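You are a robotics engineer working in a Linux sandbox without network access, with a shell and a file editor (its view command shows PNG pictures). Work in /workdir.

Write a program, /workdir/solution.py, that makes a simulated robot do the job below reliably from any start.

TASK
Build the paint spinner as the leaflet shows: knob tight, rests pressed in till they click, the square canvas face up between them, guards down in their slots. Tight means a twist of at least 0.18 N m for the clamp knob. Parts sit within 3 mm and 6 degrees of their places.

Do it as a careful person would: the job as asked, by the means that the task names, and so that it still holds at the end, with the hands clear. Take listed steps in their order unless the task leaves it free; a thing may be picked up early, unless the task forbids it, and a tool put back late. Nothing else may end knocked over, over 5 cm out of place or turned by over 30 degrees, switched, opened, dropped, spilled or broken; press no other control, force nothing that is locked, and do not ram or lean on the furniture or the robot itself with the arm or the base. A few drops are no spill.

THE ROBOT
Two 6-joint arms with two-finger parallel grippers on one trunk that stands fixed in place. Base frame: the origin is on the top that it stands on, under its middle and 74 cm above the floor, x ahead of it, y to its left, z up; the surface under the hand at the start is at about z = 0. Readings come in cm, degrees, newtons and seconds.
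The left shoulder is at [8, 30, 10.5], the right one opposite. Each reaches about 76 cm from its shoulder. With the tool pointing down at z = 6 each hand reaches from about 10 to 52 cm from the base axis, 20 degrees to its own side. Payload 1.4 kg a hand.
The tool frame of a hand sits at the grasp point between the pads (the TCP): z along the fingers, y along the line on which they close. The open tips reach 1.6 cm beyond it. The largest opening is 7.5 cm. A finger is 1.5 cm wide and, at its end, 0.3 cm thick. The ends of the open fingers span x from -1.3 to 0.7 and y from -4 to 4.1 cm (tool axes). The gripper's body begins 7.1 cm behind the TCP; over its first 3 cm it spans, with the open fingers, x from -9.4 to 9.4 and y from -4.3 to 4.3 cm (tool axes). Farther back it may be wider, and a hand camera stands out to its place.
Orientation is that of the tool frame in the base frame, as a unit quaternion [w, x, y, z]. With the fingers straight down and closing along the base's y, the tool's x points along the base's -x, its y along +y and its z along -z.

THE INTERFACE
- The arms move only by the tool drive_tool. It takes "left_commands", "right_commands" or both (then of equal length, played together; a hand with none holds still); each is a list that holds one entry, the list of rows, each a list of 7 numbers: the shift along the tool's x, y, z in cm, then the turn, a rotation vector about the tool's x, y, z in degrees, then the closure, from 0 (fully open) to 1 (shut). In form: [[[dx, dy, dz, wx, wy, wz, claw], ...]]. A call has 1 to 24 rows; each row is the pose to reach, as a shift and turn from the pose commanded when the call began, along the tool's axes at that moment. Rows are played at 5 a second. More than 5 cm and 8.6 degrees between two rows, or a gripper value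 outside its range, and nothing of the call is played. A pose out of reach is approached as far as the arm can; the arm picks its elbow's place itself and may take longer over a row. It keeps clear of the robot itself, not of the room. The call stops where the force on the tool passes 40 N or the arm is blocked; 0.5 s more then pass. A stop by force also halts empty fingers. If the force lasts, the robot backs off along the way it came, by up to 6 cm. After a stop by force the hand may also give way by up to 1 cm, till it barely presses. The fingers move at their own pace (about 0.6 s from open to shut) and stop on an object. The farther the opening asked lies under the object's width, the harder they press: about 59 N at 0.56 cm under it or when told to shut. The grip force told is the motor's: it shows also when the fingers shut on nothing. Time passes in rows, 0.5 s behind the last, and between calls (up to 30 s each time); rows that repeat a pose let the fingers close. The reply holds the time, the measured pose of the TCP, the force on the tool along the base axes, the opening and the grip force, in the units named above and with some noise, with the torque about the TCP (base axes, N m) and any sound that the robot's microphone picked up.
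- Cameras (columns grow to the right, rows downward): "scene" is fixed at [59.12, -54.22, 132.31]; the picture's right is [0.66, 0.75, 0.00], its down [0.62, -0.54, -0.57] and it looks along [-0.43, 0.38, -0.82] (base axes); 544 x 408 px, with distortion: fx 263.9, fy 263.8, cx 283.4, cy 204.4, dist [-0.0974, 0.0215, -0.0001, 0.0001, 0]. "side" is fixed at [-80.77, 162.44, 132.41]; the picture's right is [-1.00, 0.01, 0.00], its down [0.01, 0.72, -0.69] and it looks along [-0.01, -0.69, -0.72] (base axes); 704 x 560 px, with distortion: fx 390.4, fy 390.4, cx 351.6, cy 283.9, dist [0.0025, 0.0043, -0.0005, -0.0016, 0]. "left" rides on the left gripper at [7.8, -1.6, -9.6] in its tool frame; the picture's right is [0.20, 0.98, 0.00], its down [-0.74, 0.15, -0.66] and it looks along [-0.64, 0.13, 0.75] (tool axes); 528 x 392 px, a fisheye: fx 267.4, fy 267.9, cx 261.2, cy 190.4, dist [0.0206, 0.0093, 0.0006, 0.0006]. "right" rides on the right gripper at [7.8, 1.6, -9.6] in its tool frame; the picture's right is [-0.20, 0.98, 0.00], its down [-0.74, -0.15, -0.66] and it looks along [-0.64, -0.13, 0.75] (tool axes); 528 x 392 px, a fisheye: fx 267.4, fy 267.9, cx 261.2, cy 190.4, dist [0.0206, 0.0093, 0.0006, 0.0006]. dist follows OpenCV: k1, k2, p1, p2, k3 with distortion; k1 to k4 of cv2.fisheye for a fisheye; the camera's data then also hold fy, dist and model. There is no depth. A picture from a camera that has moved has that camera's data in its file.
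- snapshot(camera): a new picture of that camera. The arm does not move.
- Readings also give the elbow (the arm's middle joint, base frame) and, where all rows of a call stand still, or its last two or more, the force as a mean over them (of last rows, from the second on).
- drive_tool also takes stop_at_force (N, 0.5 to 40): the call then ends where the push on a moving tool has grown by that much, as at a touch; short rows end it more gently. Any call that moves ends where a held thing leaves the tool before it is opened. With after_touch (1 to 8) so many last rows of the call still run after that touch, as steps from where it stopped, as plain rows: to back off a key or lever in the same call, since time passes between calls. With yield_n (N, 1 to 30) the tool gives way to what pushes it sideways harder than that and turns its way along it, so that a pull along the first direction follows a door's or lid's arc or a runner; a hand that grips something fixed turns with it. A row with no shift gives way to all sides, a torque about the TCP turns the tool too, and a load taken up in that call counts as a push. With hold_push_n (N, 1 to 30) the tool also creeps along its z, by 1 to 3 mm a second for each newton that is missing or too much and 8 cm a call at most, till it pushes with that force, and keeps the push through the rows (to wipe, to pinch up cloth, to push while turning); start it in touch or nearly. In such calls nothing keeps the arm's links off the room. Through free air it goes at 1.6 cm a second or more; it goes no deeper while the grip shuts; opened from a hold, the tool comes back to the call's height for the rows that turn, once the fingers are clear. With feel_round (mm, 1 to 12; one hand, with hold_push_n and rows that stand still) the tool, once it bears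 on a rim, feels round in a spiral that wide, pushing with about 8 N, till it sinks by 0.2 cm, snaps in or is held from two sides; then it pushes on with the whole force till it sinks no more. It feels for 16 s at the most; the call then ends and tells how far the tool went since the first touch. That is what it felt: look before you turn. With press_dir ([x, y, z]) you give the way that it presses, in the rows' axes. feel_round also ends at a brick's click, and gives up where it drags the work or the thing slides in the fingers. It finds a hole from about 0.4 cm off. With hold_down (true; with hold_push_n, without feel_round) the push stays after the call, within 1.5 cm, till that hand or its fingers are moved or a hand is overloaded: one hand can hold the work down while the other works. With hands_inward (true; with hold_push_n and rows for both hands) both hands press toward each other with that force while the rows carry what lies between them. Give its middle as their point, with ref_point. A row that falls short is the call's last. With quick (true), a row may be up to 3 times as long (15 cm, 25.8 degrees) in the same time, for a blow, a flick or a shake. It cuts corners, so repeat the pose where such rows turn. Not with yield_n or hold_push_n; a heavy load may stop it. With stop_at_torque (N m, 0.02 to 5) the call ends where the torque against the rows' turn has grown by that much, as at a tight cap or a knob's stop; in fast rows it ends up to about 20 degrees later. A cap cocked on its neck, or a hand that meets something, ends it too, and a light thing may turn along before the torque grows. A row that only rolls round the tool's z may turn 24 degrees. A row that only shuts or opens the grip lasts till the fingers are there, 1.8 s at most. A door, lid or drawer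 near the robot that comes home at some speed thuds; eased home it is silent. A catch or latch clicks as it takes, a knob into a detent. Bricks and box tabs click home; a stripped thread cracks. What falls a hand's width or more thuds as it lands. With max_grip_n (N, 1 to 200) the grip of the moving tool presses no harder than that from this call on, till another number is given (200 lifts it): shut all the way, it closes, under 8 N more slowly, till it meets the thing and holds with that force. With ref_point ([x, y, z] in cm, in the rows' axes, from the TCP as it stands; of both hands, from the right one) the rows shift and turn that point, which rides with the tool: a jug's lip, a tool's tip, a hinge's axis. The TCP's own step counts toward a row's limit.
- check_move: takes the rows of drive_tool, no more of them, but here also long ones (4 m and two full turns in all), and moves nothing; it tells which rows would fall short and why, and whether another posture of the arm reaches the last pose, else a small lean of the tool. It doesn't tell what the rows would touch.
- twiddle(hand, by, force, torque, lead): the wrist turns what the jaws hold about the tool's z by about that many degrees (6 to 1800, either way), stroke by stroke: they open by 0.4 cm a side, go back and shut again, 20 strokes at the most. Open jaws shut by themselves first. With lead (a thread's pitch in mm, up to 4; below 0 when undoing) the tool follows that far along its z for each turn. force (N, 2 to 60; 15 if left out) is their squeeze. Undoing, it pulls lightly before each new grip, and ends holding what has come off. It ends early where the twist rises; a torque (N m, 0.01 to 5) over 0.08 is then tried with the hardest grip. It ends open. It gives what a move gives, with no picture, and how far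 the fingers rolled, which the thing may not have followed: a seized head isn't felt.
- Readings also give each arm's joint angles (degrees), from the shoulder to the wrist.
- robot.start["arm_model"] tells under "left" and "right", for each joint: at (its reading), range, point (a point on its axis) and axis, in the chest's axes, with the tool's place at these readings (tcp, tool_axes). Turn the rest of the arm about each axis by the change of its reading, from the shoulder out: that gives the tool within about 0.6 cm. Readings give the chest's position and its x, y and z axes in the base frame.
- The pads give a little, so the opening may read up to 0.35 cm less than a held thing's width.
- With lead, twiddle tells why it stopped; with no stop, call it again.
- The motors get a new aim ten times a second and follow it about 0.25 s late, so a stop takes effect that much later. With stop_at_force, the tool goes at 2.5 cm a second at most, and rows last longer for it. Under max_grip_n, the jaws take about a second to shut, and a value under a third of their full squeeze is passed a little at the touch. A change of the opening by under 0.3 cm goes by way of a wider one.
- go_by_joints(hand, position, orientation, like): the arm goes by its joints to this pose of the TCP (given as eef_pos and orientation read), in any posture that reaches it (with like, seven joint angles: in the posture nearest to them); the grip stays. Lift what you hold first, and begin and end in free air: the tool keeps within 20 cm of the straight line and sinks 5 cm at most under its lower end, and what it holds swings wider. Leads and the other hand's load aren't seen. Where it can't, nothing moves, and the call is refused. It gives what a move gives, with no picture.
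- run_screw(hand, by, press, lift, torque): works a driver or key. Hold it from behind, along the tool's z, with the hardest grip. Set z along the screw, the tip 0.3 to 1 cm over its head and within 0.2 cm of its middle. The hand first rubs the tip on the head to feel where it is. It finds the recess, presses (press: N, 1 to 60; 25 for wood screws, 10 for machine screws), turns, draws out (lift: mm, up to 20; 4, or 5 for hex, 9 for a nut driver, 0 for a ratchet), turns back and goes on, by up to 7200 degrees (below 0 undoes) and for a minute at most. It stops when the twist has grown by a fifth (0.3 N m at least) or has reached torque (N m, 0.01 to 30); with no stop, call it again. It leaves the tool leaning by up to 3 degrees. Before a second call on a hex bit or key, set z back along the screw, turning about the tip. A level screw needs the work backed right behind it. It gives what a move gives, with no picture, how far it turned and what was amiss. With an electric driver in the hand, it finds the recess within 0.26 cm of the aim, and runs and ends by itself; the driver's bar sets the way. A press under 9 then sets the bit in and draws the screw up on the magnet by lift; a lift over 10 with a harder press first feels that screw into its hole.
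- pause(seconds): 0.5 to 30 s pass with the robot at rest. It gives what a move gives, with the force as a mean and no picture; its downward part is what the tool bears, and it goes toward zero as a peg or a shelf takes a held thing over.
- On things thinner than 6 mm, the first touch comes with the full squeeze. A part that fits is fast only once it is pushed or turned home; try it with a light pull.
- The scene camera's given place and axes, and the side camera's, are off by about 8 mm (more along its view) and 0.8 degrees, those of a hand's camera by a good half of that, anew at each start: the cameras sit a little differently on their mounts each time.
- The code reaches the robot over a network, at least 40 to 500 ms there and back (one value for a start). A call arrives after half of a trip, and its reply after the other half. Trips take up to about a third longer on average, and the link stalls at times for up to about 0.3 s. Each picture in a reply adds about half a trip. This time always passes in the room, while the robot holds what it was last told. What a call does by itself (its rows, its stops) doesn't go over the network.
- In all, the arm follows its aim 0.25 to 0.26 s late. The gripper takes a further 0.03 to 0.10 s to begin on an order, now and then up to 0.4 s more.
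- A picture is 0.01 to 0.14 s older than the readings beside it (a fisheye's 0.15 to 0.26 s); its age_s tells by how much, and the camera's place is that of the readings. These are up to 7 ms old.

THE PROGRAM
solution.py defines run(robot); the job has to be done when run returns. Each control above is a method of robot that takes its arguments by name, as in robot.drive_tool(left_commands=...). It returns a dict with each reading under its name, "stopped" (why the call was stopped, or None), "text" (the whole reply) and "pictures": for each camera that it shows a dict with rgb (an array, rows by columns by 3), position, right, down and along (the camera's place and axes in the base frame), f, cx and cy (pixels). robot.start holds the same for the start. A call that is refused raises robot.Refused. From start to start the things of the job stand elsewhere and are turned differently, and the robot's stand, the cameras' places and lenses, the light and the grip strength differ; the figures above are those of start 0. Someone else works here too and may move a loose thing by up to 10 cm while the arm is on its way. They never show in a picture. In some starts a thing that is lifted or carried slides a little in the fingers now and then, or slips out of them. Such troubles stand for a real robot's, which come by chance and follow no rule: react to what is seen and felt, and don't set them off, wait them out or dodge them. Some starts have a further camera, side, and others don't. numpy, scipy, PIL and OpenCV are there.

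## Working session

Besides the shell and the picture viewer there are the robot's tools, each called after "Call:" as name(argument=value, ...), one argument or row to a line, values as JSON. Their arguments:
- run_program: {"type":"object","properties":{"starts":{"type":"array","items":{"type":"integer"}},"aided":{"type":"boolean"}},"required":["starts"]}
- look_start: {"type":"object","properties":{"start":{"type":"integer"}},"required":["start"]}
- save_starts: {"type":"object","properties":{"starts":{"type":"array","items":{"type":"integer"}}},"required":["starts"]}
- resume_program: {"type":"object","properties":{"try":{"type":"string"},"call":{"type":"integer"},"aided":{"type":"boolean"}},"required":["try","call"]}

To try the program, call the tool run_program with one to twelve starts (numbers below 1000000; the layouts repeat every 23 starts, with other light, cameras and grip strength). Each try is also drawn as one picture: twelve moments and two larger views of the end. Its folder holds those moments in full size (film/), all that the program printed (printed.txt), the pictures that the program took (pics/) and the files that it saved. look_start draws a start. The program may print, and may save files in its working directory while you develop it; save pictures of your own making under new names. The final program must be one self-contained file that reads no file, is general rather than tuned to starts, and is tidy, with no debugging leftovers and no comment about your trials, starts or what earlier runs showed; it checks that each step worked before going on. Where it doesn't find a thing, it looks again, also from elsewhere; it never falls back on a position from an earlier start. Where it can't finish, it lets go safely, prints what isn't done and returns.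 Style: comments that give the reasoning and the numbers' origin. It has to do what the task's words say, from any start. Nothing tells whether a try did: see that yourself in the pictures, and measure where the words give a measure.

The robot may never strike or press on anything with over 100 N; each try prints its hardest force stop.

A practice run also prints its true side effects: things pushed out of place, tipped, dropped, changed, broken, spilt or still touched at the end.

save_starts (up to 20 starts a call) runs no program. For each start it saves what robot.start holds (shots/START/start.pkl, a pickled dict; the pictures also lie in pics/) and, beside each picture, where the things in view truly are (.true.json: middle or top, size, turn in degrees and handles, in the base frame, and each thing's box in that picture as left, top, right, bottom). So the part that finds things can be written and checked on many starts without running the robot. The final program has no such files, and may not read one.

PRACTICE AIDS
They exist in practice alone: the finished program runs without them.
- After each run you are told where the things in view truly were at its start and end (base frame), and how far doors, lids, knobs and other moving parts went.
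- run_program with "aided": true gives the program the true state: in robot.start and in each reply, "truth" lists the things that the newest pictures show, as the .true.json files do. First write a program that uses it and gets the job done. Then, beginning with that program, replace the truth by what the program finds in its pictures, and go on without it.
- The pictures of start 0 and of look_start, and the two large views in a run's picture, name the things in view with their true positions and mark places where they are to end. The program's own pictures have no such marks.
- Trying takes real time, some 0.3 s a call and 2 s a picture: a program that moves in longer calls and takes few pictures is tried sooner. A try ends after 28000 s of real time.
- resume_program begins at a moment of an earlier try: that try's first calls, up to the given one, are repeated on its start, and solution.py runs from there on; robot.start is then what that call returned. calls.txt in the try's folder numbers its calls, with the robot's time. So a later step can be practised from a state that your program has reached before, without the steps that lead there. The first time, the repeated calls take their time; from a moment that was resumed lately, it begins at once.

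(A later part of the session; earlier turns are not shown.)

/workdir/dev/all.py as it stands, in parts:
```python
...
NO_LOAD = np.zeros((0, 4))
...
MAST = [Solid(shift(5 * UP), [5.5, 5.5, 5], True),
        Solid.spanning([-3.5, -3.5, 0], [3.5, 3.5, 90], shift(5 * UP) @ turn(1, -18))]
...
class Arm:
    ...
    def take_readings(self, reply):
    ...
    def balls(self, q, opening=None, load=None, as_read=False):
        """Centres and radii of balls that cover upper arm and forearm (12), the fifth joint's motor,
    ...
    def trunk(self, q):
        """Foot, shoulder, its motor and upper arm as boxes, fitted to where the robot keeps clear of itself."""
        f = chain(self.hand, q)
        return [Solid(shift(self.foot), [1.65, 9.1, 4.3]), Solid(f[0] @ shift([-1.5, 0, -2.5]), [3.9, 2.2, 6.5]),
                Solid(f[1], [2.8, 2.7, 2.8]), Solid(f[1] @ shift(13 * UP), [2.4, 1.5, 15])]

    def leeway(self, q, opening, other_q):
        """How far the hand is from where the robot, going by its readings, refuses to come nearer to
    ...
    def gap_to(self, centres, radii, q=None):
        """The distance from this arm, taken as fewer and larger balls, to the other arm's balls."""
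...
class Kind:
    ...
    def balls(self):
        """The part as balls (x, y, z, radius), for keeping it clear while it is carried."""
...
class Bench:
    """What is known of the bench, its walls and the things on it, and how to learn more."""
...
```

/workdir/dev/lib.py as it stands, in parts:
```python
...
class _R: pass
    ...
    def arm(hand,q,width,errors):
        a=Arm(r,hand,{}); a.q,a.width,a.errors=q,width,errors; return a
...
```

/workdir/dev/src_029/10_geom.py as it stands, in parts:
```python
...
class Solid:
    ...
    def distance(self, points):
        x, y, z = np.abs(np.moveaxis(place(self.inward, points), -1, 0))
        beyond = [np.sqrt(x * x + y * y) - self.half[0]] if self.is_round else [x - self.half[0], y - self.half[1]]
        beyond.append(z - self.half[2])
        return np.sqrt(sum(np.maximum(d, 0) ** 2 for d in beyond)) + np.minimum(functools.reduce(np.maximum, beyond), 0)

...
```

Call:
run_program(
  starts=[138,142,143,146,147,149,151,152,154,155,159,160],
  aided=true,
)

```text
start 138: the program ran to its end; ended at 874 s after 290 calls; force stops 0; side effects: none; picture: runs/029_start138/film.png
truly, at the start (base frame, cm): spinner base middle [38.9, -19.0, 3.8], turned -84.0 degrees; ball bearing middle [13.5, -26.5, 0.4], turned 88.0 degrees; brass spacer middle [45.6, -53.3, 0.7], turned -131.0 degrees; spinner hub middle [20.3, -24.6, 3.1], turned 92.0 degrees; black spinner arm middle [18.3, 7.7, 0.6], turned -43.0 degrees; orange spinner arm middle [13.3, -46.8, 0.6], turned -100.0 degrees; square canvas middle [41.7, -43.0, 4.2], turned -90.0 degrees; splash guard middle [43.0, 12.8, 7.5], turned -26.0 degrees; splash guard middle [41.3, 9.2, 7.5], turned -26.0 degrees; splash guard middle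 [39.5, 5.6, 7.5], turned -26.0 degrees; splash guard middle [37.8, 2.0, 7.5], turned -26.0 degrees; clamp knob middle [31.3, -51.9, 2.2], turned -152.0 degrees; canvas rest middle [21.1, -45.7, 2.2], turned 86.0 degrees; canvas rest middle [26.9, -46.2, 2.2], turned 86.0 degrees; canvas rest middle [20.6, -51.5, 2.2], turned 86.0 degrees; canvas rest middle [26.4, -51.9, 2.2], turned 86.0 degrees
truly, at the end (base frame, cm): spinner base middle [38.9, -19.0, 3.8], turned -84.0 degrees; ball bearing middle [13.5, -26.5, 0.4], turned 88.0 degrees; ball bearing middle [50.5, -41.4, 0.4], turned -65.0 degrees; brass spacer middle [45.6, -53.3, 0.7], turned -131.0 degrees; spinner hub middle [20.3, -24.6, 3.1], turned 92.0 degrees; black spinner arm middle [18.3, 7.7, 0.6], turned -43.0 degrees; orange spinner arm middle [13.3, -46.8, 0.6], turned -100.0 degrees; square canvas middle [41.7, -43.0, 4.2], turned -90.0 degrees; splash guard middle [43.0, 12.8, 7.5], turned -26.0 degrees; splash guard middle [41.3, 9.2, 7.5], turned -26.0 degrees; splash guard middle [39.5, 5.6, 7.5], turned -26.0 degrees; splash guard middle [37.8, 2.0, 7.5], turned -26.0 degrees; clamp knob middle [31.3, -51.9, 2.2], turned -152.0 degrees; canvas rest middle [21.1, -45.7, 2.2], turned 86.0 degrees; canvas rest middle [26.9, -46.2, 2.2], turned 86.0 degrees; canvas rest middle [20.6, -51.5, 2.2], turned 86.0 degrees
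<run_path>.Trouble: the left arm would meet the robot

start 142: the program ran to its end; ended at 1637 s after 821 calls; force stops 0; side effects: none; picture: runs/029_start142/film.png
truly, at the start (base frame, cm): spinner base middle [39.9, -9.5, 3.8], turned -92.0 degrees; ball bearing middle [20.6, -21.7, 0.4], turned 133.0 degrees; ball bearing middle [52.0, -41.6, 0.4], turned -70.0 degrees; brass spacer middle [29.4, -48.6, 0.7], turned 75.0 degrees; spinner hub middle [22.0, -48.2, 3.1], turned -83.0 degrees; black spinner arm middle [8.3, 12.4, 0.6], turned 83.0 degrees; orange spinner arm middle [15.0, -11.5, 0.6], turned -160.0 degrees; square canvas middle [45.3, -31.5, 4.2], turned -89.0 degrees; splash guard middle [37.2, 23.5, 7.5], turned 20.0 degrees; splash guard middle [38.8, 19.5, 7.5], turned 20.0 degrees; splash guard middle [40.3, 15.4, 7.5], turned 20.0 degrees; splash guard middle [41.7, 12.0, 7.5], turned 21.0 degrees; clamp knob middle [35.4, -41.1, 2.2], turned 86.0 degrees; canvas rest middle [23.7, -34.4, 2.2], turned 86.0 degrees; canvas rest middle [29.5, -34.8, 2.2], turned 86.0 degrees; canvas rest middle [23.3, -40.1, 2.2], turned 86.0 degrees
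truly, at the end (base frame, cm): spinner base middle [39.9, -9.5, 3.8], turned -92.0 degrees; ball bearing middle [40.0, -9.5, 2.9], turned 123.0 degrees; ball bearing middle [40.0, -9.5, 5.1], turned 68.0 degrees; spinner hub middle [40.0, -9.5, 6.0], turned -159.0 degrees; black spinner arm middle [40.0, -9.5, 7.1], turned 139.0 degrees; orange spinner arm middle [40.0, -9.5, 7.1], turned 51.0 degrees; square canvas middle [39.9, -9.5, 10.2], turned -39.0 degrees; splash guard middle [40.4, 2.2, 7.8], turned -2.0 degrees; splash guard middle [28.2, -9.1, 7.8], turned -92.0 degrees; splash guard middle [51.7, -9.8, 7.8], turned -92.0 degrees; splash guard middle [39.7, -21.2, 7.8], turned -2.0 degrees; clamp knob middle [40.0, -9.5, 8.6], turned -38.0 degrees; canvas rest middle [44.4, -4.1, 8.7], turned 85.0 degrees; canvas rest middle [35.6, -14.8, 8.7], turned -58.0 degrees; canvas rest middle [34.7, -4.9, 8.7], turned -167.0 degrees; canvas rest middle [45.2, -14.0, 8.7], turned 44.0 degrees

start 143: the program ran to its end; ended at 1726 s after 759 calls; force stops 0; side effects: none; picture: runs/029_start143/film.png
truly, at the start (base frame, cm): spinner base middle [38.4, 0.1, 3.8], turned -90.0 degrees; ball bearing middle [39.2, -38.2, 0.4], turned 53.0 degrees; ball bearing middle [31.5, -19.5, 1.6], turned 34.0 degrees; brass spacer middle [18.8, 9.6, 0.7], turned 170.0 degrees; spinner hub middle [14.9, -14.1, 3.1], turned -91.0 degrees; black spinner arm middle [14.0, 24.8, 0.6], turned -86.0 degrees; orange spinner arm middle [14.1, -3.5, 0.6], turned 32.0 degrees; square canvas middle [44.4, -21.5, 4.2], turned -85.0 degrees; splash guard middle [44.0, 32.8, 7.5], turned -1.0 degrees; splash guard middle [44.0, 28.8, 7.5], turned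 -1.0 degrees; splash guard middle [43.9, 24.8, 7.5], turned -1.0 degrees; splash guard middle [43.8, 20.8, 7.5], turned -1.0 degrees; clamp knob middle [37.5, -31.6, 2.2], turned -76.0 degrees; canvas rest middle [23.1, -24.0, 2.2], turned 90.0 degrees; canvas rest middle [28.9, -24.0, 2.2], turned 90.0 degrees; canvas rest middle [23.1, -29.8, 2.2], turned 90.0 degrees
truly, at the end (base frame, cm): spinner base middle [38.4, 0.1, 3.8], turned -90.0 degrees; ball bearing middle [38.4, 0.1, 2.9], turned 23.0 degrees; spinner hub middle [38.3, 0.2, 6.0], turned 23.0 degrees; black spinner arm middle [38.3, 0.2, 7.1], turned -48.0 degrees; orange spinner arm middle [38.3, 0.2, 7.1], turned 41.0 degrees; square canvas middle [38.2, 0.2, 10.3], turned -49.0 degrees; splash guard middle [38.3, -11.6, 7.8], turned -1.0 degrees; splash guard middle [38.6, 11.8, 7.8], turned 0.0 degrees; splash guard middle [26.8, 0.2, 7.8], turned -90.0 degrees; splash guard middle [50.1, 0.0, 7.8], turned -91.0 degrees; clamp knob middle [38.3, 0.2, 8.6], turned 38.0 degrees; canvas rest middle [33.6, 5.3, 8.7], turned 147.0 degrees; canvas rest middle [33.0, -4.3, 8.7], turned -51.0 degrees; canvas rest middle [43.0, -5.0, 8.8], turned -31.0 degrees; spinner parts board middle [29.7, -23.6, 0.6], turned -90.0 degrees; short frame rail middle [29.8, 47.1, 0.6], turned 0.0 degrees

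start 146: the program ran to its end; ended at 1966 s after 835 calls; force stops 0; side effects: none; picture: runs/029_start146/film.png
truly, at the start (base frame, cm): spinner base middle [40.1, -9.7, 3.8], turned -92.0 degrees; ball bearing middle [19.0, -10.7, 1.2], turned -8.0 degrees; ball bearing middle [14.5, -16.3, 0.4], turned -83.0 degrees; brass spacer middle [32.7, -44.4, 0.7], turned 52.0 degrees; spinner hub middle [36.0, -27.8, 4.3], turned 26.0 degrees; black spinner arm middle [13.1, 1.1, 0.6], turned -92.0 degrees; orange spinner arm middle [20.9, -13.0, 0.6], turned -89.0 degrees; square canvas middle [46.9, -35.8, 4.2], turned -92.0 degrees; splash guard middle [38.9, 24.5, 7.5], turned 20.0 degrees; splash guard middle [40.3, 20.7, 7.5], turned 20.0 degrees; splash guard middle [41.7, 17.0, 7.5], turned 20.0 degrees; splash guard middle [43.1, 13.2, 7.5], turned 20.0 degrees; clamp knob middle [35.3, -39.8, 2.2], turned 90.0 degrees; canvas rest middle [23.1, -34.0, 2.2], turned 90.0 degrees; canvas rest middle [28.9, -34.0, 2.2], turned 90.0 degrees; canvas rest middle [23.1, -39.8, 2.2], turned 90.0 degrees
truly, at the end (base frame, cm): spinner base middle [40.2, -9.7, 3.8], turned -92.0 degrees; ball bearing middle [40.2, -9.7, 5.1], turned 116.0 degrees; ball bearing middle [40.2, -9.7, 2.9], turned -66.0 degrees; spinner hub middle [40.2, -9.8, 6.0], turned -51.0 degrees; black spinner arm middle [40.2, -9.7, 7.1], turned 148.0 degrees; orange spinner arm middle [40.2, -9.7, 7.1], turned 56.0 degrees; square canvas middle [40.2, -9.9, 10.2], turned -34.0 degrees; splash guard middle [28.5, -9.3, 7.8], turned -92.0 degrees; splash guard middle [40.5, 2.0, 7.8], turned -2.0 degrees; splash guard middle [51.9, -10.2, 7.8], turned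 88.0 degrees; splash guard middle [39.8, -21.4, 7.8], turned -2.0 degrees; clamp knob middle [40.2, -9.8, 8.6], turned 25.0 degrees; canvas rest middle [46.1, -13.4, 8.6], turned 26.0 degrees; canvas rest middle [34.3, -6.1, 8.7], turned -172.0 degrees; canvas rest middle [36.3, -15.5, 8.7], turned -61.0 degrees; canvas rest middle [44.0, -4.0, 8.7], turned 131.0 degrees

start 147: the program ran to its end; ended at 2160 s after 1052 calls; force stops 0; side effects: none; picture: runs/029_start147/film.png
truly, at the start (base frame, cm): spinner base middle [39.0, 1.2, 3.8], turned -93.0 degrees; ball bearing middle [19.5, 1.2, 0.4], turned 10.0 degrees; brass spacer middle [43.3, -34.1, 0.7], turned -20.0 degrees; spinner hub middle [35.6, -22.3, 4.3], turned 89.0 degrees; black spinner arm middle [15.1, 11.8, 0.6], turned -140.0 degrees; orange spinner arm middle [13.8, -15.3, 0.6], turned -111.0 degrees; square canvas middle [47.1, -22.8, 4.2], turned -91.0 degrees; splash guard middle [49.0, 34.0, 7.5], turned -22.0 degrees; splash guard middle [47.5, 30.3, 7.5], turned -22.0 degrees; splash guard middle [45.9, 26.6, 7.5], turned -22.0 degrees; splash guard middle [44.4, 22.9, 7.5], turned -22.0 degrees; clamp knob middle [40.3, -30.0, 1.6], turned -84.0 degrees; canvas rest middle [23.4, -23.0, 2.2], turned 89.0 degrees; canvas rest middle [29.2, -23.1, 2.2], turned 89.0 degrees; canvas rest middle [23.3, -28.8, 2.2], turned 89.0 degrees; canvas rest middle [29.1, -28.9, 2.2], turned 89.0 degrees
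truly, at the end (base frame, cm): spinner base middle [39.0, 1.2, 3.8], turned -93.0 degrees; ball bearing middle [39.0, 1.1, 2.9], turned -25.0 degrees; spinner hub middle [39.0, 1.1, 6.0], turned 165.0 degrees; black spinner arm middle [39.0, 1.0, 7.1], turned -43.0 degrees; orange spinner arm middle [39.0, 1.0, 7.1], turned -133.0 degrees; square canvas middle [38.9, 1.1, 10.2], turned -43.0 degrees; splash guard middle [38.5, -10.5, 7.8], turned -3.0 degrees; splash guard middle [50.5, 29.1, 6.9], turned -20.0 degrees; splash guard middle [50.6, 0.6, 7.8], turned -93.0 degrees; splash guard middle [39.5, 12.9, 7.8], turned -3.0 degrees; canvas rest middle [43.7, 6.1, 8.7], turned 32.0 degrees; canvas rest middle [33.9, 5.7, 8.7], turned 33.0 degrees; canvas rest middle [44.0, -3.8, 8.7], turned 62.0 degrees; canvas rest middle [34.3, -4.1, 8.7], turned 18.0 degrees; paint spinner leaflet middle [64.7, -5.0, 13.3], turned -90.0 degrees; canvas block middle [46.9, -22.8, 2.4], turned 89.0 degrees
TimeoutError: dev time limit

start 149: the program ran to its end; ended at 1645 s after 671 calls; force stops 1, the hardest at 46 N; side effects: spin guard is still touched; picture: runs/029_start149/film.png
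truly, at the start (base frame, cm): spinner base middle [38.5, -27.7, 3.8], turned -91.0 degrees; ball bearing middle [18.5, -21.8, 0.4], turned -26.0 degrees; ball bearing middle [11.5, -42.0, 0.4], turned 18.0 degrees; brass spacer middle [12.4, -54.8, 0.7], turned -157.0 degrees; spinner hub middle [34.4, -69.1, 3.1], turned 38.0 degrees; black spinner arm middle [22.2, -12.5, 0.6], turned -90.0 degrees; orange spinner arm middle [15.9, -23.1, 0.6], turned 108.0 degrees; square canvas middle [46.8, -53.5, 4.2], turned -90.0 degrees; splash guard middle [40.9, 3.9, 7.5], turned 12.0 degrees; splash guard middle [41.8, 0.0, 7.5], turned 12.0 degrees; splash guard middle [42.6, -3.9, 7.5], turned 12.0 degrees; splash guard middle [43.5, -7.8, 7.5], turned 12.0 degrees; clamp knob middle [37.0, -58.7, 2.2], turned 97.0 degrees; canvas rest middle [24.2, -54.5, 2.2], turned 97.0 degrees; canvas rest middle [30.0, -53.7, 2.2], turned 97.0 degrees; canvas rest middle [24.9, -60.2, 2.2], turned 97.0 degrees
truly, at the end (base frame, cm): spinner base middle [38.5, -27.7, 3.8], turned -91.0 degrees; spinner hub middle [38.5, -27.6, 6.0], turned -9.0 degrees; black spinner arm middle [38.4, -27.6, 7.1], turned 57.0 degrees; orange spinner arm middle [38.4, -27.6, 7.1], turned -32.0 degrees; square canvas middle [38.5, -27.5, 10.2], turned -32.0 degrees; splash guard middle [44.1, 4.5, 7.5], turned 19.0 degrees; splash guard middle [45.4, 0.7, 7.5], turned 18.0 degrees; splash guard middle [47.3, -2.8, 7.5], turned 18.0 degrees; splash guard middle [47.8, -6.6, 7.6], turned 18.0 degrees; canvas rest middle [32.5, -24.0, 8.7], turned -85.0 degrees; canvas rest middle [42.2, -21.8, 8.7], turned -178.0 degrees; canvas rest middle [44.3, -31.3, 8.7], turned 111.0 degrees; guard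 stand middle [46.0, -1.2, 2.0], turned -72.0 degrees; long divider middle [34.3, 11.5, 0.5], turned 0.0 degrees; long frame rail middle [22.8, 42.5, 0.6], turned -90.0 degrees; frame backboard middle [37.5, 42.5, 1.9], turned -90.0 degrees
its limit at 46 N (the readings are from after the stop); the commanded pose is now the measured one

start 151: the program ran to its end; ended at 1526 s after 698 calls; force stops 0; side effects: none; picture: runs/029_start151/film.png
truly, at the start (base frame, cm): spinner base middle [39.5, -19.0, 3.8], turned -90.0 degrees; ball bearing middle [18.7, -18.8, 1.6], turned 62.0 degrees; ball bearing middle [16.5, -32.5, 1.2], turned -83.0 degrees; brass spacer middle [32.9, -36.6, 0.8], turned -73.0 degrees; spinner hub middle [24.4, -42.6, 4.3], turned 98.0 degrees; black spinner arm middle [13.0, -11.4, 0.6], turned 179.0 degrees; orange spinner arm middle [18.9, -24.4, 0.6], turned -95.0 degrees; square canvas middle [45.2, -44.7, 4.2], turned -71.0 degrees; splash guard middle [28.8, 11.4, 7.5], turned -8.0 degrees; splash guard middle [28.3, 7.4, 7.5], turned -8.0 degrees; splash guard middle [27.8, 3.5, 7.5], turned -8.0 degrees; splash guard middle [27.3, -0.5, 7.5], turned -8.0 degrees; clamp knob middle [33.4, -53.0, 2.2], turned 171.0 degrees; canvas rest middle [19.9, -49.1, 2.2], turned 106.0 degrees; canvas rest middle [25.5, -47.4, 2.2], turned 106.0 degrees; canvas rest middle [21.6, -54.6, 2.2], turned 106.0 degrees
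truly, at the end (base frame, cm): spinner base middle [39.5, -19.0, 3.8], turned -90.0 degrees; ball bearing middle [39.5, -19.0, 2.9], turned 59.0 degrees; spinner hub middle [39.6, -19.0, 6.0], turned 19.0 degrees; black spinner arm middle [39.6, -19.1, 7.1], turned 25.0 degrees; orange spinner arm middle [39.5, -19.1, 7.1], turned 115.0 degrees; square canvas middle [45.4, -44.8, 4.2], turned -69.0 degrees; splash guard middle [28.8, 11.4, 7.5], turned -8.0 degrees; splash guard middle [28.3, 7.4, 7.5], turned -8.0 degrees; splash guard middle [27.8, 3.5, 7.5], turned -8.0 degrees; splash guard middle [27.3, -0.5, 7.5], turned -8.0 degrees; clamp knob middle [39.6, -19.0, 8.6], turned 90.0 degrees; canvas rest middle [33.3, -22.0, 8.7], turned -50.0 degrees; canvas rest middle [45.9, -16.1, 8.7], turned 144.0 degrees; canvas rest middle [36.6, -12.8, 8.7], turned -154.0 degrees; canvas rest middle [53.3, -67.8, 1.4], turned 143.0 degrees; canvas block middle [45.2, -44.7, 2.4], turned 109.0 degrees
<run_path>.Trouble: no hand can bring a rest to the cross

start 152: the program ran to its end; ended at 2151 s after 896 calls; force stops 0; side effects: none; picture: runs/029_start152/film.png
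truly, at the start (base frame, cm): spinner base middle [38.7, -27.9, 3.8], turned -91.0 degrees; ball bearing middle [35.8, -48.9, 1.6], turned 118.0 degrees; ball bearing middle [9.6, -48.6, 0.4], turned 86.0 degrees; brass spacer middle [15.1, -45.7, 0.7], turned -150.0 degrees; spinner hub middle [47.6, -63.7, 3.1], turned 0.0 degrees; black spinner arm middle [20.5, -20.3, 0.6], turned 90.0 degrees; orange spinner arm middle [9.7, -12.6, 0.6], turned 119.0 degrees; square canvas middle [46.1, -52.1, 4.2], turned -90.0 degrees; splash guard middle [41.5, 2.3, 7.5], turned -6.0 degrees; splash guard middle [41.1, -1.7, 7.5], turned -6.0 degrees; splash guard middle [40.6, -5.7, 7.5], turned -6.0 degrees; splash guard middle [40.2, -9.6, 7.5], turned -6.0 degrees; clamp knob middle [33.5, -63.2, 2.2], turned 90.0 degrees; canvas rest middle [21.3, -57.5, 2.2], turned 90.0 degrees; canvas rest middle [27.1, -57.5, 2.2], turned 90.0 degrees; canvas rest middle [21.3, -63.3, 2.2], turned 90.0 degrees
truly, at the end (base frame, cm): spinner base middle [38.7, -28.0, 3.8], turned -91.0 degrees; black spinner arm middle [38.9, -27.9, 7.1], turned 57.0 degrees; orange spinner arm middle [38.9, -27.9, 7.1], turned 149.0 degrees; square canvas middle [38.9, -27.8, 10.2], turned -32.0 degrees; splash guard middle [39.0, -16.3, 7.8], turned -1.0 degrees; splash guard middle [52.0, -28.1, 6.3], turned -91.0 degrees; splash guard middle [27.1, -27.9, 7.8], turned -91.0 degrees; splash guard middle [38.5, -39.6, 7.8], turned -1.0 degrees; canvas rest middle [33.0, -24.3, 8.7], turned -110.0 degrees; canvas rest middle [35.2, -33.7, 8.7], turned 149.0 degrees; canvas rest middle [42.7, -22.1, 8.6], turned -33.0 degrees; long frame rail middle [22.8, 42.5, 0.6], turned -90.0 degrees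; frame backboard middle [37.5, 42.5, 1.9], turned -90.0 degrees; spinner parts board middle [27.6, -57.2, 0.6], turned -89.0 degrees; short frame rail middle [29.8, 22.5, 0.6], turned 0.0 degrees; short frame rail middle [29.8, 17.1, 0.6], turned 0.0 degrees

start 154: the program ran to its end; ended at 1660 s after 735 calls; force stops 0; side effects: spin rest is still touched; picture: runs/029_start154/film.png
truly, at the start (base frame, cm): spinner base middle [39.5, -29.0, 3.8], turned -90.0 degrees; ball bearing middle [32.0, -72.9, 0.4], turned 87.0 degrees; ball bearing middle [15.7, -47.2, 0.4], turned -125.0 degrees; brass spacer middle [40.9, -44.1, 0.7], turned -82.0 degrees; spinner hub middle [12.7, -39.8, 3.1], turned 168.0 degrees; black spinner arm middle [20.6, -7.1, 0.6], turned 70.0 degrees; orange spinner arm middle [20.3, -34.2, 0.6], turned -76.0 degrees; square canvas middle [46.2, -55.4, 4.2], turned -88.0 degrees; splash guard middle [37.3, 4.6, 7.5], turned 3.0 degrees; splash guard middle [37.5, 0.6, 7.5], turned 3.0 degrees; splash guard middle [37.7, -3.4, 7.5], turned 3.0 degrees; splash guard middle [37.9, -7.4, 7.5], turned 3.0 degrees; clamp knob middle [35.3, -59.8, 2.2], turned 90.0 degrees; canvas rest middle [23.1, -54.0, 2.2], turned 90.0 degrees; canvas rest middle [28.9, -54.0, 2.2], turned 90.0 degrees; canvas rest middle [23.1, -59.8, 2.2], turned 90.0 degrees
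truly, at the end (base frame, cm): spinner base middle [39.6, -29.1, 3.8], turned -90.0 degrees; spinner hub middle [39.7, -29.0, 6.1], turned -158.0 degrees; black spinner arm middle [39.9, -29.0, 7.2], turned 140.0 degrees; orange spinner arm middle [39.9, -29.0, 7.2], turned 49.0 degrees; square canvas middle [46.2, -55.4, 4.2], turned -88.0 degrees; splash guard middle [37.3, 4.6, 7.5], turned 3.0 degrees; splash guard middle [37.5, 0.6, 7.5], turned 3.0 degrees; splash guard middle [37.7, -3.4, 7.5], turned 3.0 degrees; splash guard middle [37.9, -7.4, 7.5], turned 3.0 degrees; clamp knob middle [39.8, -28.9, 8.7], turned -148.0 degrees; canvas rest middle [35.4, -34.2, 9.1], turned 143.0 degrees; canvas rest middle [45.3, -33.5, 9.3], turned -139.0 degrees; canvas rest middle [44.4, -23.6, 8.4], turned -27.0 degrees; canvas rest middle [34.6, -24.5, 8.7], turned 55.0 degrees; paint spinner leaflet middle [64.7, -35.0, 13.3], turned -90.0 degrees; guard stand middle [37.6, -1.4, 2.0], turned -87.0 degrees
<run_path>.OutOfReach: the left arm would meet the robot

start 155: the program ran to its end; ended at 2085 s after 894 calls; force stops 0; side effects: none; picture: runs/029_start155/film.png
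truly, at the start (base frame, cm): spinner base middle [39.5, -9.0, 3.8], turned -90.0 degrees; ball bearing middle [42.4, -24.8, 0.4], turned 26.0 degrees; ball bearing middle [36.9, -33.5, 1.6], turned 113.0 degrees; brass spacer middle [15.0, -6.6, 0.7], turned 166.0 degrees; spinner hub middle [21.1, -9.4, 4.3], turned 110.0 degrees; black spinner arm middle [13.4, 8.8, 0.6], turned -179.0 degrees; orange spinner arm middle [21.4, -6.8, 0.6], turned -98.0 degrees; square canvas middle [46.8, -33.5, 4.2], turned -90.0 degrees; splash guard middle [44.7, 22.0, 7.5], turned 12.0 degrees; splash guard middle [45.5, 18.1, 7.5], turned 12.0 degrees; splash guard middle [46.3, 14.2, 7.5], turned 12.0 degrees; splash guard middle [47.1, 10.2, 7.5], turned 12.0 degrees; clamp knob middle [29.0, -44.8, 2.2], turned 67.0 degrees; canvas rest middle [20.1, -34.7, 2.2], turned 67.0 degrees; canvas rest middle [25.5, -37.0, 2.2], turned 67.0 degrees; canvas rest middle [23.1, -42.3, 2.2], turned 67.0 degrees
truly, at the end (base frame, cm): spinner base middle [39.5, -9.0, 3.8], turned -90.0 degrees; spinner hub middle [39.4, -9.1, 6.0], turned -37.0 degrees; black spinner arm middle [39.4, -9.2, 7.1], turned 44.0 degrees; orange spinner arm middle [39.4, -9.2, 7.1], turned 135.0 degrees; square canvas middle [39.3, -9.1, 10.2], turned -45.0 degrees; splash guard middle [27.8, -9.1, 7.8], turned -90.0 degrees; splash guard middle [39.5, 2.7, 7.8], turned 0.0 degrees; splash guard middle [51.2, -9.0, 7.8], turned -90.0 degrees; splash guard middle [39.6, -20.7, 7.8], turned 0.0 degrees; clamp knob middle [39.4, -9.1, 8.6], turned -9.0 degrees; canvas rest middle [34.4, -13.9, 8.7], turned -90.0 degrees; canvas rest middle [44.4, -4.3, 8.7], turned 77.0 degrees; canvas rest middle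 [44.4, -14.0, 8.7], turned 23.0 degrees; canvas rest middle [34.5, -4.3, 8.7], turned -175.0 degrees; spinner parts board middle [26.2, -36.9, 0.6], turned -113.0 degrees; short frame rail middle [29.8, 37.1, 0.6], turned 0.0 degrees

start 159: the program ran to its end; ended at 1936 s after 847 calls; force stops 0; side effects: none; picture: runs/029_start159/film.png
truly, at the start (base frame, cm): spinner base middle [39.7, -19.1, 3.8], turned -89.0 degrees; ball bearing middle [4.0, -51.6, 0.4], turned 171.0 degrees; brass spacer middle [18.7, -23.8, 0.7], turned 87.0 degrees; spinner hub middle [26.7, -59.6, 3.1], turned 0.0 degrees; black spinner arm middle [23.6, 3.6, 0.6], turned 89.0 degrees; orange spinner arm middle [18.7, -11.3, 0.6], turned 86.0 degrees; square canvas middle [46.6, -44.3, 4.2], turned -89.0 degrees; splash guard middle [37.7, 12.9, 7.5], turned 2.0 degrees; splash guard middle [37.8, 8.9, 7.5], turned 2.0 degrees; splash guard middle [38.0, 4.9, 7.5], turned 2.0 degrees; splash guard middle [38.1, 0.9, 7.5], turned 2.0 degrees; clamp knob middle [36.4, -52.2, 2.2], turned 80.0 degrees; canvas rest middle [25.5, -44.3, 2.2], turned 80.0 degrees; canvas rest middle [31.2, -45.3, 2.2], turned 80.0 degrees; canvas rest middle [24.4, -50.0, 2.2], turned 80.0 degrees; canvas rest middle [30.1, -51.0, 2.2], turned 80.0 degrees
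truly, at the end (base frame, cm): spinner base middle [39.7, -19.1, 3.8], turned -89.0 degrees; spinner hub middle [39.8, -19.1, 6.0], turned 127.0 degrees; black spinner arm middle [39.8, -19.0, 7.1], turned 146.0 degrees; orange spinner arm middle [39.8, -19.1, 7.1], turned -124.0 degrees; square canvas middle [39.7, -19.1, 10.2], turned -33.0 degrees; splash guard middle [51.4, -18.9, 7.8], turned -89.0 degrees; splash guard middle [28.1, -19.4, 7.8], turned -89.0 degrees; splash guard middle [39.6, -7.4, 7.8], turned 1.0 degrees; splash guard middle [40.0, -30.9, 7.8], turned 1.0 degrees; clamp knob middle [39.8, -19.1, 8.6], turned -137.0 degrees; canvas rest middle [34.0, -15.2, 8.7], turned -148.0 degrees; canvas rest middle [35.9, -24.8, 8.6], turned -61.0 degrees; canvas rest middle [45.6, -22.9, 8.7], turned 44.0 degrees; canvas rest middle [43.7, -13.3, 8.7], turned 136.0 degrees; short frame rail middle [29.8, 32.5, 0.6], turned 0.0 degrees; spinner parts board middle [31.9, -45.1, 0.6], turned -100.0 degrees

start 160: the program ran to its end; ended at 1450 s after 880 calls; force stops 0; side effects: spin knob is still touched; picture: runs/029_start160/film.png
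truly, at the start (base frame, cm): spinner base middle [38.0, -8.7, 3.8], turned -90.0 degrees; ball bearing middle [27.0, -47.3, 0.4], turned 120.0 degrees; ball bearing middle [21.6, -6.3, 0.4], turned -18.0 degrees; spinner hub middle [16.0, -17.3, 3.1], turned 114.0 degrees; black spinner arm middle [20.9, 6.0, 0.6], turned -94.0 degrees; orange spinner arm middle [11.8, 4.8, 0.6], turned -107.0 degrees; square canvas middle [40.8, -32.1, 4.2], turned -79.0 degrees; splash guard middle [40.6, 22.4, 7.5], turned -25.0 degrees; splash guard middle [38.9, 18.5, 7.5], turned -25.0 degrees; splash guard middle [37.2, 15.1, 7.5], turned -25.0 degrees; splash guard middle [35.5, 11.5, 7.5], turned -25.0 degrees; clamp knob middle [39.3, -40.7, 1.0], turned 110.0 degrees; canvas rest middle [24.7, -33.6, 2.2], turned 97.0 degrees; canvas rest middle [25.4, -39.4, 2.2], turned 97.0 degrees; long divider middle [34.3, 31.5, 0.5], turned 0.0 degrees; short divider middle [41.5, 38.8, 0.5], turned -90.0 degrees
truly, at the end (base frame, cm): spinner base middle [37.9, -8.7, 3.8], turned -90.0 degrees; ball bearing middle [37.9, -8.7, 5.1], turned -169.0 degrees; ball bearing middle [37.9, -8.7, 2.9], turned -21.0 degrees; spinner hub middle [37.8, -8.6, 6.0], turned 98.0 degrees; black spinner arm middle [37.8, -8.5, 7.1], turned -125.0 degrees; orange spinner arm middle [37.8, -8.5, 7.1], turned -37.0 degrees; square canvas middle [40.8, -32.1, 4.2], turned -79.0 degrees; splash guard middle [40.6, 22.4, 7.5], turned -25.0 degrees; splash guard middle [38.9, 18.5, 7.5], turned -25.0 degrees; splash guard middle [37.2, 15.1, 7.5], turned -25.0 degrees; splash guard middle [35.5, 11.5, 7.5], turned -25.0 degrees; clamp knob middle [37.8, -8.6, 8.8], turned -91.0 degrees;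 canvas rest middle [18.9, -34.3, 2.2], turned 97.0 degrees; canvas rest middle [24.7, -33.6, 2.2], turned 97.0 degrees; canvas rest middle [19.6, -40.1, 2.2], turned 97.0 degrees; canvas rest middle [25.4, -39.4, 2.2], turned 97.0 degrees
TimeoutError: dev time limit
```

```bash
cd /workdir/dev; for s in 138 142 143 146 147 149 151 152 154 155 159 160; do echo "== $s"; sh n.sh 029_start$s | cut -c1-1100; done; cat n.sh
```

```text
== 138
105 survey;112 !the left arm would meet the robot ;132 !the left arm would meet the robot ;151 !the left arm would meet the robot ;171 !the left arm would meet the robot ;191 !the left arm would meet the robot ;210 !the left arm would meet the robot ;229 !the left arm would meet the robot ;248 !the left arm would meet the robot ;268 !the left arm would meet the robot ;287 !the left arm would meet the robot ;290 real 839 cpu 93;
== 142
106 survey;136 lower bearing;168 spacer;204 upper bearing;237 hub;280 black arm;307 orange arm;394 knob;427 rest 1;477 rest 2;520 rest 3;569 rest 4;596 canvas;627 guard 1;659 guard 2;723 guard 3;818 guard 4;821 real 2609 cpu 150;
== 143
90 survey;115 lower bearing;159 spacer;188 upper bearing;215 hub;252 black arm;280 orange arm;370 knob;418 rest 1;461 rest 2;512 rest 3;565 rest 4;614 canvas;646 guard 1;684 guard 2;722 guard 3;757 guard 4;759 real 2775 cpu 136;
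== 146
92 survey;119 lower bearing;149 spacer;186 upper bearing;212 hub;252 black arm;291 orange arm;386 knob;455 rest 1;507 rest 2;563 rest 3;611 rest 4;654 canvas;694 guard 1;728 guard 2;784 guard 3;834 guard 4;835 real 3040 cpu 132;
== 147
99 survey;126 lower bearing;154 spacer;190 upper bearing;217 hub;256 black arm;283 orange arm;415 knob;449 rest 1;496 rest 2;540 rest 3;580 rest 4;627 canvas;658 guard 1;692 guard 2;695 !the guard is no longer where it was ;749 guard 3;855 !the guard does not go into its slots ;878 !the guard is no longer where it was ;996 !the guard has slipped from the fingers ;1045 !the guard has slipped from the fingers ;1052 real 3183 cpu 222;
== 149
96 survey;132 lower bearing;162 spacer;206 upper bearing;230 hub;268 black arm;300 orange arm;405 knob;445 rest 1;470 !the fingers shut to 0.0 cm on the cross ;486 BASE MOVED [-0.73 -0.31 -0.23  0.2   0.45 -0.9 ];527 rest 2;570 rest 3;575 BASE MOVED [ 0.65  0.46  0.03 -0.03  0.14  1.13];623 rest 4;662 canvas;667 !the guard is no longer where it was ;671 real 2469 cpu 110;
== 151
100 survey;132 lower bearing;142 !the spacer is no longer where it was ;214 spacer;228 !the right arm would meet the robot ;277 !no hand can take the bearing ;332 upper bearing;360 hub;390 black arm;417 orange arm;519 knob;552 rest 1;598 rest 2;646 rest 3;676 !stopped in row 16 (right hand): the held thing left the;698 !no hand can bring a rest to the cross ;698 !no hand can bring a rest to the cross ;698 !no hand can bring a rest to the cross ;698 real 2264 cpu 140;
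== 152
91 survey;123 lower bearing;153 spacer;192 upper bearing;216 hub;255 black arm;259 !the orange arm is no longer where it was ;295 orange arm;388 knob;441 rest 1;490 rest 2;546 rest 3;607 rest 4;657 canvas;718 guard 1;758 guard 2;845 guard 3;894 guard 4;896 real 3050 cpu 151;
== 154
94 survey;124 lower bearing;157 spacer;188 upper bearing;221 hub;257 black arm;288 orange arm;398 knob;447 rest 1;518 rest 2;570 rest 3;632 !the left arm would meet the robot ;731 !the right arm would meet the robot ;735 real 3061 cpu 80;
== 155
96 survey;127 lower bearing;153 spacer;183 upper bearing;214 hub;266 black arm;390 orange arm;483 knob;526 rest 1;573 rest 2;621 rest 3;666 rest 4;711 canvas;750 guard 1;780 guard 2;850 guard 3;890 guard 4;894 real 3052 cpu 142;
== 159
102 survey;129 lower bearing;154 spacer;184 upper bearing;212 hub;226 !the black arm is no longer where it was ;282 black arm;314 orange arm;408 knob;458 rest 1;525 rest 2;580 rest 3;640 rest 4;679 canvas;741 guard 1;779 guard 2;814 guard 3;845 guard 4;847 real 3082 cpu 175;
== 160
98 survey;125 lower bearing;155 spacer;179 upper bearing;209 hub;236 black arm;320 !the right arm falls short of a pose ;350 !the fingers shut to 0.0 cm on the orange arm ;395 orange arm;880 real 2767 cpu 84;
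# n.sh run            -> overview ; n.sh run from to [grep -v pattern] -> details
f=/workdir/runs/$1/notes.txt
if [ -z "$2" ]; then grep -E "TROUBLE|CHECKPOINT|BASE MOVED|real " $f | sed -E 's/CHECKPOINT (done )?//; s/TROUBLE //; s/[A-Za-z]*\(.(.*).\)/!\1/; s/^\[([0-9]+) [0-9]+s\]/\1/; s/ \{.*//' | cut -c1-60 | tr '\n' ';'; echo
else awk -v a=$2 -v b=$3 '{n=substr($1,2)+0; if (n>=a && n<=b) print}' $f | grep -vE "${4:-anchor}" | sed -E 's/ +/ /g; s/^\[([0-9]+) [0-9]+s\]/\1/; s/stopped in row [0-9]+ //; s/; the commanded.*//' | cut -c1-190; fi
```

```bash
cd /workdir/dev && sh n.sh 029_start138 105 135 | head -20; cat jq.py; python3 jq.py 029_start138 106 114; echo; sh n.sh 029_start154 600 640 | cut -c1-170 | head -50
```

```text
105 measure guard 102 0.66 [-1.06 -0.06 0.05 -0.8 -0.35 0.46]
105 measure guard 100 0.59 [-0.64 -0.11 -0.03 -0.37 -0.3 0.24]
105 measure guard 101 0.66 [ 0.16 -0. 0.01 0.45 -0.16 0.4 ]
105 measure guard 103 0.42 [-0.12 0.09 0.02 0.43 0.12 0.08]
105 canvas 0.76* 0.14 0.20 0.18
105 board 0.70* 0.00 0.17 0.23
105 orange arm 0.88*
105 black arm 0.58* 0.29 0.36 0.35
105 hub 0.88*
105 rest 0.88* 0.90* 0.91* 0.91*
105 knob 0.87*
105 bearing 0.88* 0.73* 0.08 0.50 0.08
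105 spacer 0.82*
105 CHECKPOINT survey
105 == bearing 123 left 0.34 [ 0.05 -0.48 -0.88] [0.15 0.41 2.65] 0.1 None
110 sight bearing 0.81 [-0.37 -0.23 0.14]
111 text: left hand out of reach, approached as far as the arm can: row 6 (row 6: the arm would meet the other arm; short by 0.3 cm and 0.0 degrees)
112 TROUBLE OutOfReach('the left arm would meet the robot') 
125 inspect bearing 123 0.91 [ 13.99 -26.1 0.4 ] 0.0
125 == bearing 123 left 0.35 [-0. -0.5 -0.86] [0.19 0.42 2.65] 0.1 None
# jq.py run a b: joints after each drive call
from lib import *
run,a,z=sys.argv[1],int(sys.argv[2]),int(sys.argv[3]); b=state(run,a)
L=pickle.load(open('/workdir/runs/%s/log.pkl'%run,'rb'))
for i in range(a,min(z+1,len(L))):
    n,k,r=L[i]
    if n=='drive_tool':
        h=[x for x in k if 'commands' in x][0]; arm=b.left if h[0]=='l' else b.right; arm.take_readings(r); print(i,h[0],len(k[h][0]),arm.q.round(1),arm.tool()[:3,3].round(1),arm.force.round(0),arm.torque,np.round(k[h][0][-1][:6],1))
106 r 20 [-20.2 -21.6 102.6  55.3 -10.4 -36.8] [ 34.8 -39.   25.4] [-0. -0. -2.] [ 0.   -0.04  0.05] [  8.2  12.2 -32.9  14.3  69.7 105.8]
107 r 10 [-44.  -24.9  90.4  79.   -0.8  -0.9] [ 22.3 -44.1  28.3] [-1.  0. -2.] [-0.04 -0.01  0.04] [  8.3  -2.5 -10.7  22.2  13.8  54.2]
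108 l 20 [-66.   23.7  46.   43.4  -8.4   2.5] [ 30.3 -17.2  35. ] [ 0. -1.  1.] [ 0.   -0.03  0.04] [ 12.4 -53.5 -16.5  63.8 -27.6  57.5]
109 l 13 [-80.   50.2  50.6  49.7   2.1 -17.4] [ 13.7 -24.4   5.3] [-1.  4. -1.] [-0.02 -0.09 -0.02] [ 26.4 -19.9   9.   15.3  39.2  -7.2]
111 l 10 [-80.3  55.   45.8  49.7   1.9 -17.5] [ 13.8 -25.7   3.6] [0. 3. 1.] [ 0.06  0.05 -0.04] [-0.8 -0.   2.9 -1.  -1.5  0.3]
112 l 2 [-79.7  53.4  48.6  49.1   1.9 -17.4] [ 14.2 -25.    3.5] [ 1. -7. -1.] [0.02 0.05 0.03] [-0.1  0.7 -0.7 -0.   0.   0. ]
113 l 2 [-79.7  53.3  48.7  49.    1.9 -17.4] [ 14.2 -25.    3.5] [ 1. -7.  0.] [0.03 0.02 0.  ] [-0.  0.  0. -0. -0. -0.]
114 l 9 [-79.6  48.   51.1  51.2   2.  -17.3] [ 14.1 -23.7   6.9] [ 1. -7.  1.] [-0.03 -0.04  0.03] [ 0.2  0.1 -3.6  0.3  0.5  0.3]

603 held rest 0.62 [-0.03 0.01 0.05 0.04 -1.31 0. ] (4.77 -5.24 11.41 t1.4 y85.6) | res -5.3,-4.4 z6.8 y133 t1 | res 4.7,-5.3 z10.4 y-140 t1 | res 5.4,4.5 z6.8 y-37 t2
603 cross 0.83 (0.02 0.13 6.47 t0.1 y39.5) | ora 0.1,0.0 z6.5 y39 t1
603 lower 0.61 (0.13 0.33 6.45 t0.0 y133.0) | bla 0.1,0.0 z6.3 y131 t1
607 held rest 0.7 [-0.02 0. 0.04 -0.06 0.21 0. ] (4.84 -4.71 8.98 t0.4 y88.2) | res -5.3,-4.4 z6.8 y133 t2 | res 4.8,-4.7 z7.9 y-137 t2 | res 5.4,4.5 z6.8 y-37 t2
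607 cross 0.86 (0.06 0.12 6.50 t0.1 y39.3) | ora 0.1,0.0 z6.5 y39 t2
607 lower 0.51 (0.25 0.25 6.45 t0.0 y132.9) | bla 0.1,0.0 z6.3 y130 t2
611 slide 0.8 (4.53 -5.29 8.60 t0.4 y84.0) F-2,0,3 M0.04 w2.68 | res -5.1,-4.5 z6.8 y133 t0 | res 4.5,-5.3 z7.7 y-141 t1 | res 5.5,4.5 z6.8 y-36 t1
612 bear 7 ('F-1,1,13 M-0.04 w2.64', array([-0.05, -0.06, -0.38])) ('F-1,0,12 M0.01 w2.68', array([ 0.06, -0.03, -0.05])) | ora 0.2,-0.1 z6.4 y40 t0 | res -5.1,-4.6 z6.7 
613 text: the right tool went since the first touch: [0.36, 0.32, -0.35]
613 felt -0.28 F-1,0,8 M0.02 w2.68 | res -5.0,-4.7 z6.7 y135 t1 | res 4.9,-5.1 z7.2 y-141 t2 | res 5.3,4.5 z6.8 y-34 t1
614 bear 5 ('F-1,-1,8 M0.01 w2.64', array([-0.08, -0.21, -0.44])) ('F-1,-1,3 M0.01 w2.68', array([-0. , 0.03, 0.12])) | ora 0.2,-0.1 z6.4 y42 t1 | res -5.0,-4.7 z6.7 y135
615 held rest 0.68 [-0.01 0.01 0.03 -0.05 0.23 0. ] (4.85 -4.91 8.27 t0.9 y84.0) | res -5.0,-4.7 z6.7 y135 t1 | res 4.9,-5.1 z7.3 y-141 t2 | res 5.3,4.6 z6.8 y-34 t2
615 peg 0.5 [-7.04 0.62 1.2 ] [-0.8 -0.79 0.28] | bla 0.2,-0.1 z6.3 y133 t1 | res -5.0,-4.7 z6.7 y135 t1 | res 4.9,-5.1 z7.3 y-141 t2 | res 5.3,4.6 z6.8 y-34 t2
616 bear 0 ('F-1,-1,1 M0.01 w2.64', array([-0.14, -0.06, -0.14])) ('F1,-1,0 M0.04 w2.68', array([-0.02, 0.18, 0.26])) | ora 0.1,0.1 z6.5 y43 t1 | res -5.1,-4.5 z6.8 y136 
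622 slide 0.8 (4.47 -5.30 8.65 t0.3 y84.2) F-1,-1,2 M-0.02 w2.68 | res -4.6,-4.5 z7.2 y138 t4 | res 5.2,-4.5 z7.4 y-141 t1 | res 5.2,5.2 z6.3 y-31 t4
623 bear 7 ('F-2,2,8 M-0.04 w2.64', array([-0.21, -0.29, -0.3 ])) ('F1,1,10 M-0.03 w2.68', array([-0.01, -0.18, -0.21])) | ora 0.3,0.0 z6.4 y45 t1 | res -4.6,-4.9 z6.8 y1
624 stopped: (right hand): it sank and bears again, or is held from two sides
624 text: the right tool went since the first touch: [-0.02, -0.03, -0.29]
624 text: heard: snap
624 felt -0.17 F0,0,8 M0.00 w2.68 | res -4.7,-4.9 z6.8 y138 t0 | res 5.2,-4.8 z6.7 y-141 t2 | res 5.2,4.9 z6.8 y-31 t0
625 bear 11 ('F-3,4,19 M-0.05 w2.64', array([-0.11, 0.03, -0.6 ])) ('F0,2,16 M0.03 w2.68', array([-0.08, -0.02, -0.23])) | ora 0.2,0.0 z6.5 y45 t0 | res -4.7,-4.9 z6.8 y1
626 bear 0 ('F-3,7,3 M0.01 w2.64', array([ 0.07, -0.11, 0.45])) ('F-3,0,3 M-0.01 w2.68', array([ 0.02, -0.13, 0.15])) | ora 0.2,0.0 z6.5 y45 t0 | res -4.7,-4.9 z6.8 y138 
631 text: left hand out of reach, approached as far as the arm can: row 6 (row 6: the arm would meet the other arm; short by 0.4 cm and 0.0 degrees)
632 TROUBLE OutOfReach('the left arm would meet the robot') 
634 steady 1 0.88 0 3 28
639 cross 0.84 (0.17 -0.00 6.47 t0.2 y44.1) | ora 0.2,0.0 z6.5 y44 t0
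639 lower 0.48 (0.38 -0.15 6.45 t0.3 y136.0) | bla 0.2,0.0 z6.5 y135 t0
```

```bash
cd /workdir/dev && cat > t60.py <<'E'
# gaps at all "would meet" refusals
from lib import *
import re
for d in sorted(glob.glob('/workdir/runs/0[23]*')):
    try: N=[int(l.split()[0][1:]) for l in open(d+'/notes.txt') if 'would meet' in l and 'text:' in l]
    except: continue
    if not N or not glob.glob(d+'/state*') or d[14:17]<sys.argv[1]: continue
    run=d.split('/')[-1]; L=pickle.load(open(d+'/log.pkl','rb'))
    r=lib_r=type('R',(),{})(); r.start=pickle.load(open('/workdir/shots/3/start.pkl','rb')); b=Bench(r)
    for n in N[:3]:
        nm,k,r=L[n]
        for a in b.arms: a.take_readings(r); a.opening=a.width
        line=[l for l in r['text'].split('\n') if 'would meet' in l][0]; arm=b.left if line.startswith('left') else b.right
        c,rad=arm.balls(arm.q,None,NO_LOAD,True); c2,r2=arm.other.balls(arm.other.q,None,NO_LOAD,True); G=cdist(c,c2)-rad[:,None]-r2; i,j=np.unravel_index(G.argmin(),G.shape)
        cc,rr=c[11:],(rad-(rad>1.4))[11:]
        print(run,n,line[:5],re.findall('would meet ([^;]*)',line)[0],'leeway %.1f gap %.1f fine %.1f'%(arm.leeway(arm.q,None,arm.other.q),arm.other.gap_to(c,rad),G.min()),i,rad[i],j,r2[j],'other',np.array([(s.distance(cc)-rr).min() for s in arm.other.trunk(arm.other.q)+MAST]).round(1),'own',np.array([(s.distance(cc)-rr).min() for s in arm.trunk(arm.q)]).round(1))
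E
python3 t60.py 024; grep -n "def hand_balls" -A32 src/10_geom.py
```

```text
024_start75 278 right the other arm leeway 4.3 gap 1.7 fine 2.2 86 2.3 4 5.5 other [24.9 18.  17.9  7.  22.8 12.4] own [40.4 36.9 36.4 18.8]
024_start80 59 left  the other arm leeway 6.1 gap 3.1 fine 3.6 86 2.3 6 4.6 other [28.8 21.6 21.7  8.8 28.8 19.7] own [44.8 43.3 42.2 19.3]
025_start92 59 left  the other arm leeway 5.1 gap 3.9 fine 4.4 76 1.6 6 4.6 other [32.2 23.5 26.   7.8 28.7 11.7] own [46.4 42.7 42.7 19. ]
028_start123 636 right the other arm leeway 5.5 gap -1.5 fine -1.0 13 4.4 77 1.6 other [33.5 35.9 33.6 28.9 15.9 17. ] own [14.1  9.6  8.9  7.7]
028_start131 56 left  the other arm leeway 4.1 gap 3.3 fine 3.8 74 1.6 4 5.5 other [25.8 18.3 18.4  6.8 24.  15.7] own [39.1 38.8 37.1 19.2]
029_start138 111 left  the other arm leeway 0.4 gap 1.6 fine 2.1 80 1.6 0 4.0 other [ 5.1  4.   3.1  4.4 11.5 12.7] own [36.2 42.4 38.9 19. ]
029_start138 131 left  the other arm leeway 0.1 gap 1.6 fine 2.1 77 1.6 0 4.0 other [ 5.3  4.   2.8  4.1 11.8 12.8] own [35.7 42.1 38.6 19. ]
029_start138 150 left  the other arm leeway 0.7 gap 1.2 fine 1.7 77 1.6 0 4.0 other [ 4.5  4.   3.4  4.2 10.4 11.5] own [35.4 41.5 38.3 18.8]
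029_start151 227 right the robot's body leeway 0.5 gap 27.2 fine 28.6 13 4.4 14 0.18 other [43.3 49.  46.4 43.3 22.  23. ] own [7.6 5.6 2.7 3.5]
029_start154 56 left  the other arm leeway 4.8 gap 3.6 fine 4.1 74 1.6 6 4.6 other [26.6 18.6 18.6  7.5 24.2 16.4] own [39.6 39.5 37.8 19.2]
029_start154 631 left  the other arm leeway 2.6 gap 0.1 fine 0.7 13 4.4 7 3.6 other [18.1 18.1 15.4  5.3 21.2 23. ] own [39.1 43.5 41.  19. ]
029_start154 730 right the other arm leeway 12.8 gap -0.1 fine 0.4 4 5.5 13 4.4 other [61.2 65.8 62.8 41.8 43.1 44.7] own [31.7 27.5 25.  15. ]
220:def hand_balls(hand, opening):
221-    """The hand as balls (x, y, z, radius) in the tool frame: the two wedge-shaped fingers (FINGER_EDGES,
222-    and a heel behind those) at one or several openings, the gripper's body, the camera and the wrist."""
223-    balls = []
224-    for z in (1.42, 0.7, -0.2, -1.2, -2.4, -3.6, -4.9, -6):
225-        r = np.interp(z, [-7, -4.9, -1.2, 1.4], [1.3, 1.2, 0.4, 0.18])
226-        back = np.interp(z, [-6, -4.9, 1.4], [-9.8, -6.5, -0.75])
227-        for x in np.linspace(back + r, 0.58 - r, int((0.58 - back) / (0.7 + r)) + 1):
228-            balls += [(x, s * (width / 2 + r), z, r) for s, width in grid([-1, 1], np.unique(opening))]
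229-    balls += [(x, y, -8.6, 1.6) for x, y in grid([-8, -5.6, -3.2, -0.8], [-2.8, 0, 2.8])]
230-    y = -1.6 * SIDE[hand]
231-    balls += [(7.9, y, -9.7, 2.3), (4.6, y / 2, -12.3, 1.5), (1.5, 0, -14, 1.5)]
232-    balls += [(-4.4, 0, -12, 3.4), (-4.4, 0, -16.6, 4.4)]
233-    return np.array(balls)
234-
235-
```

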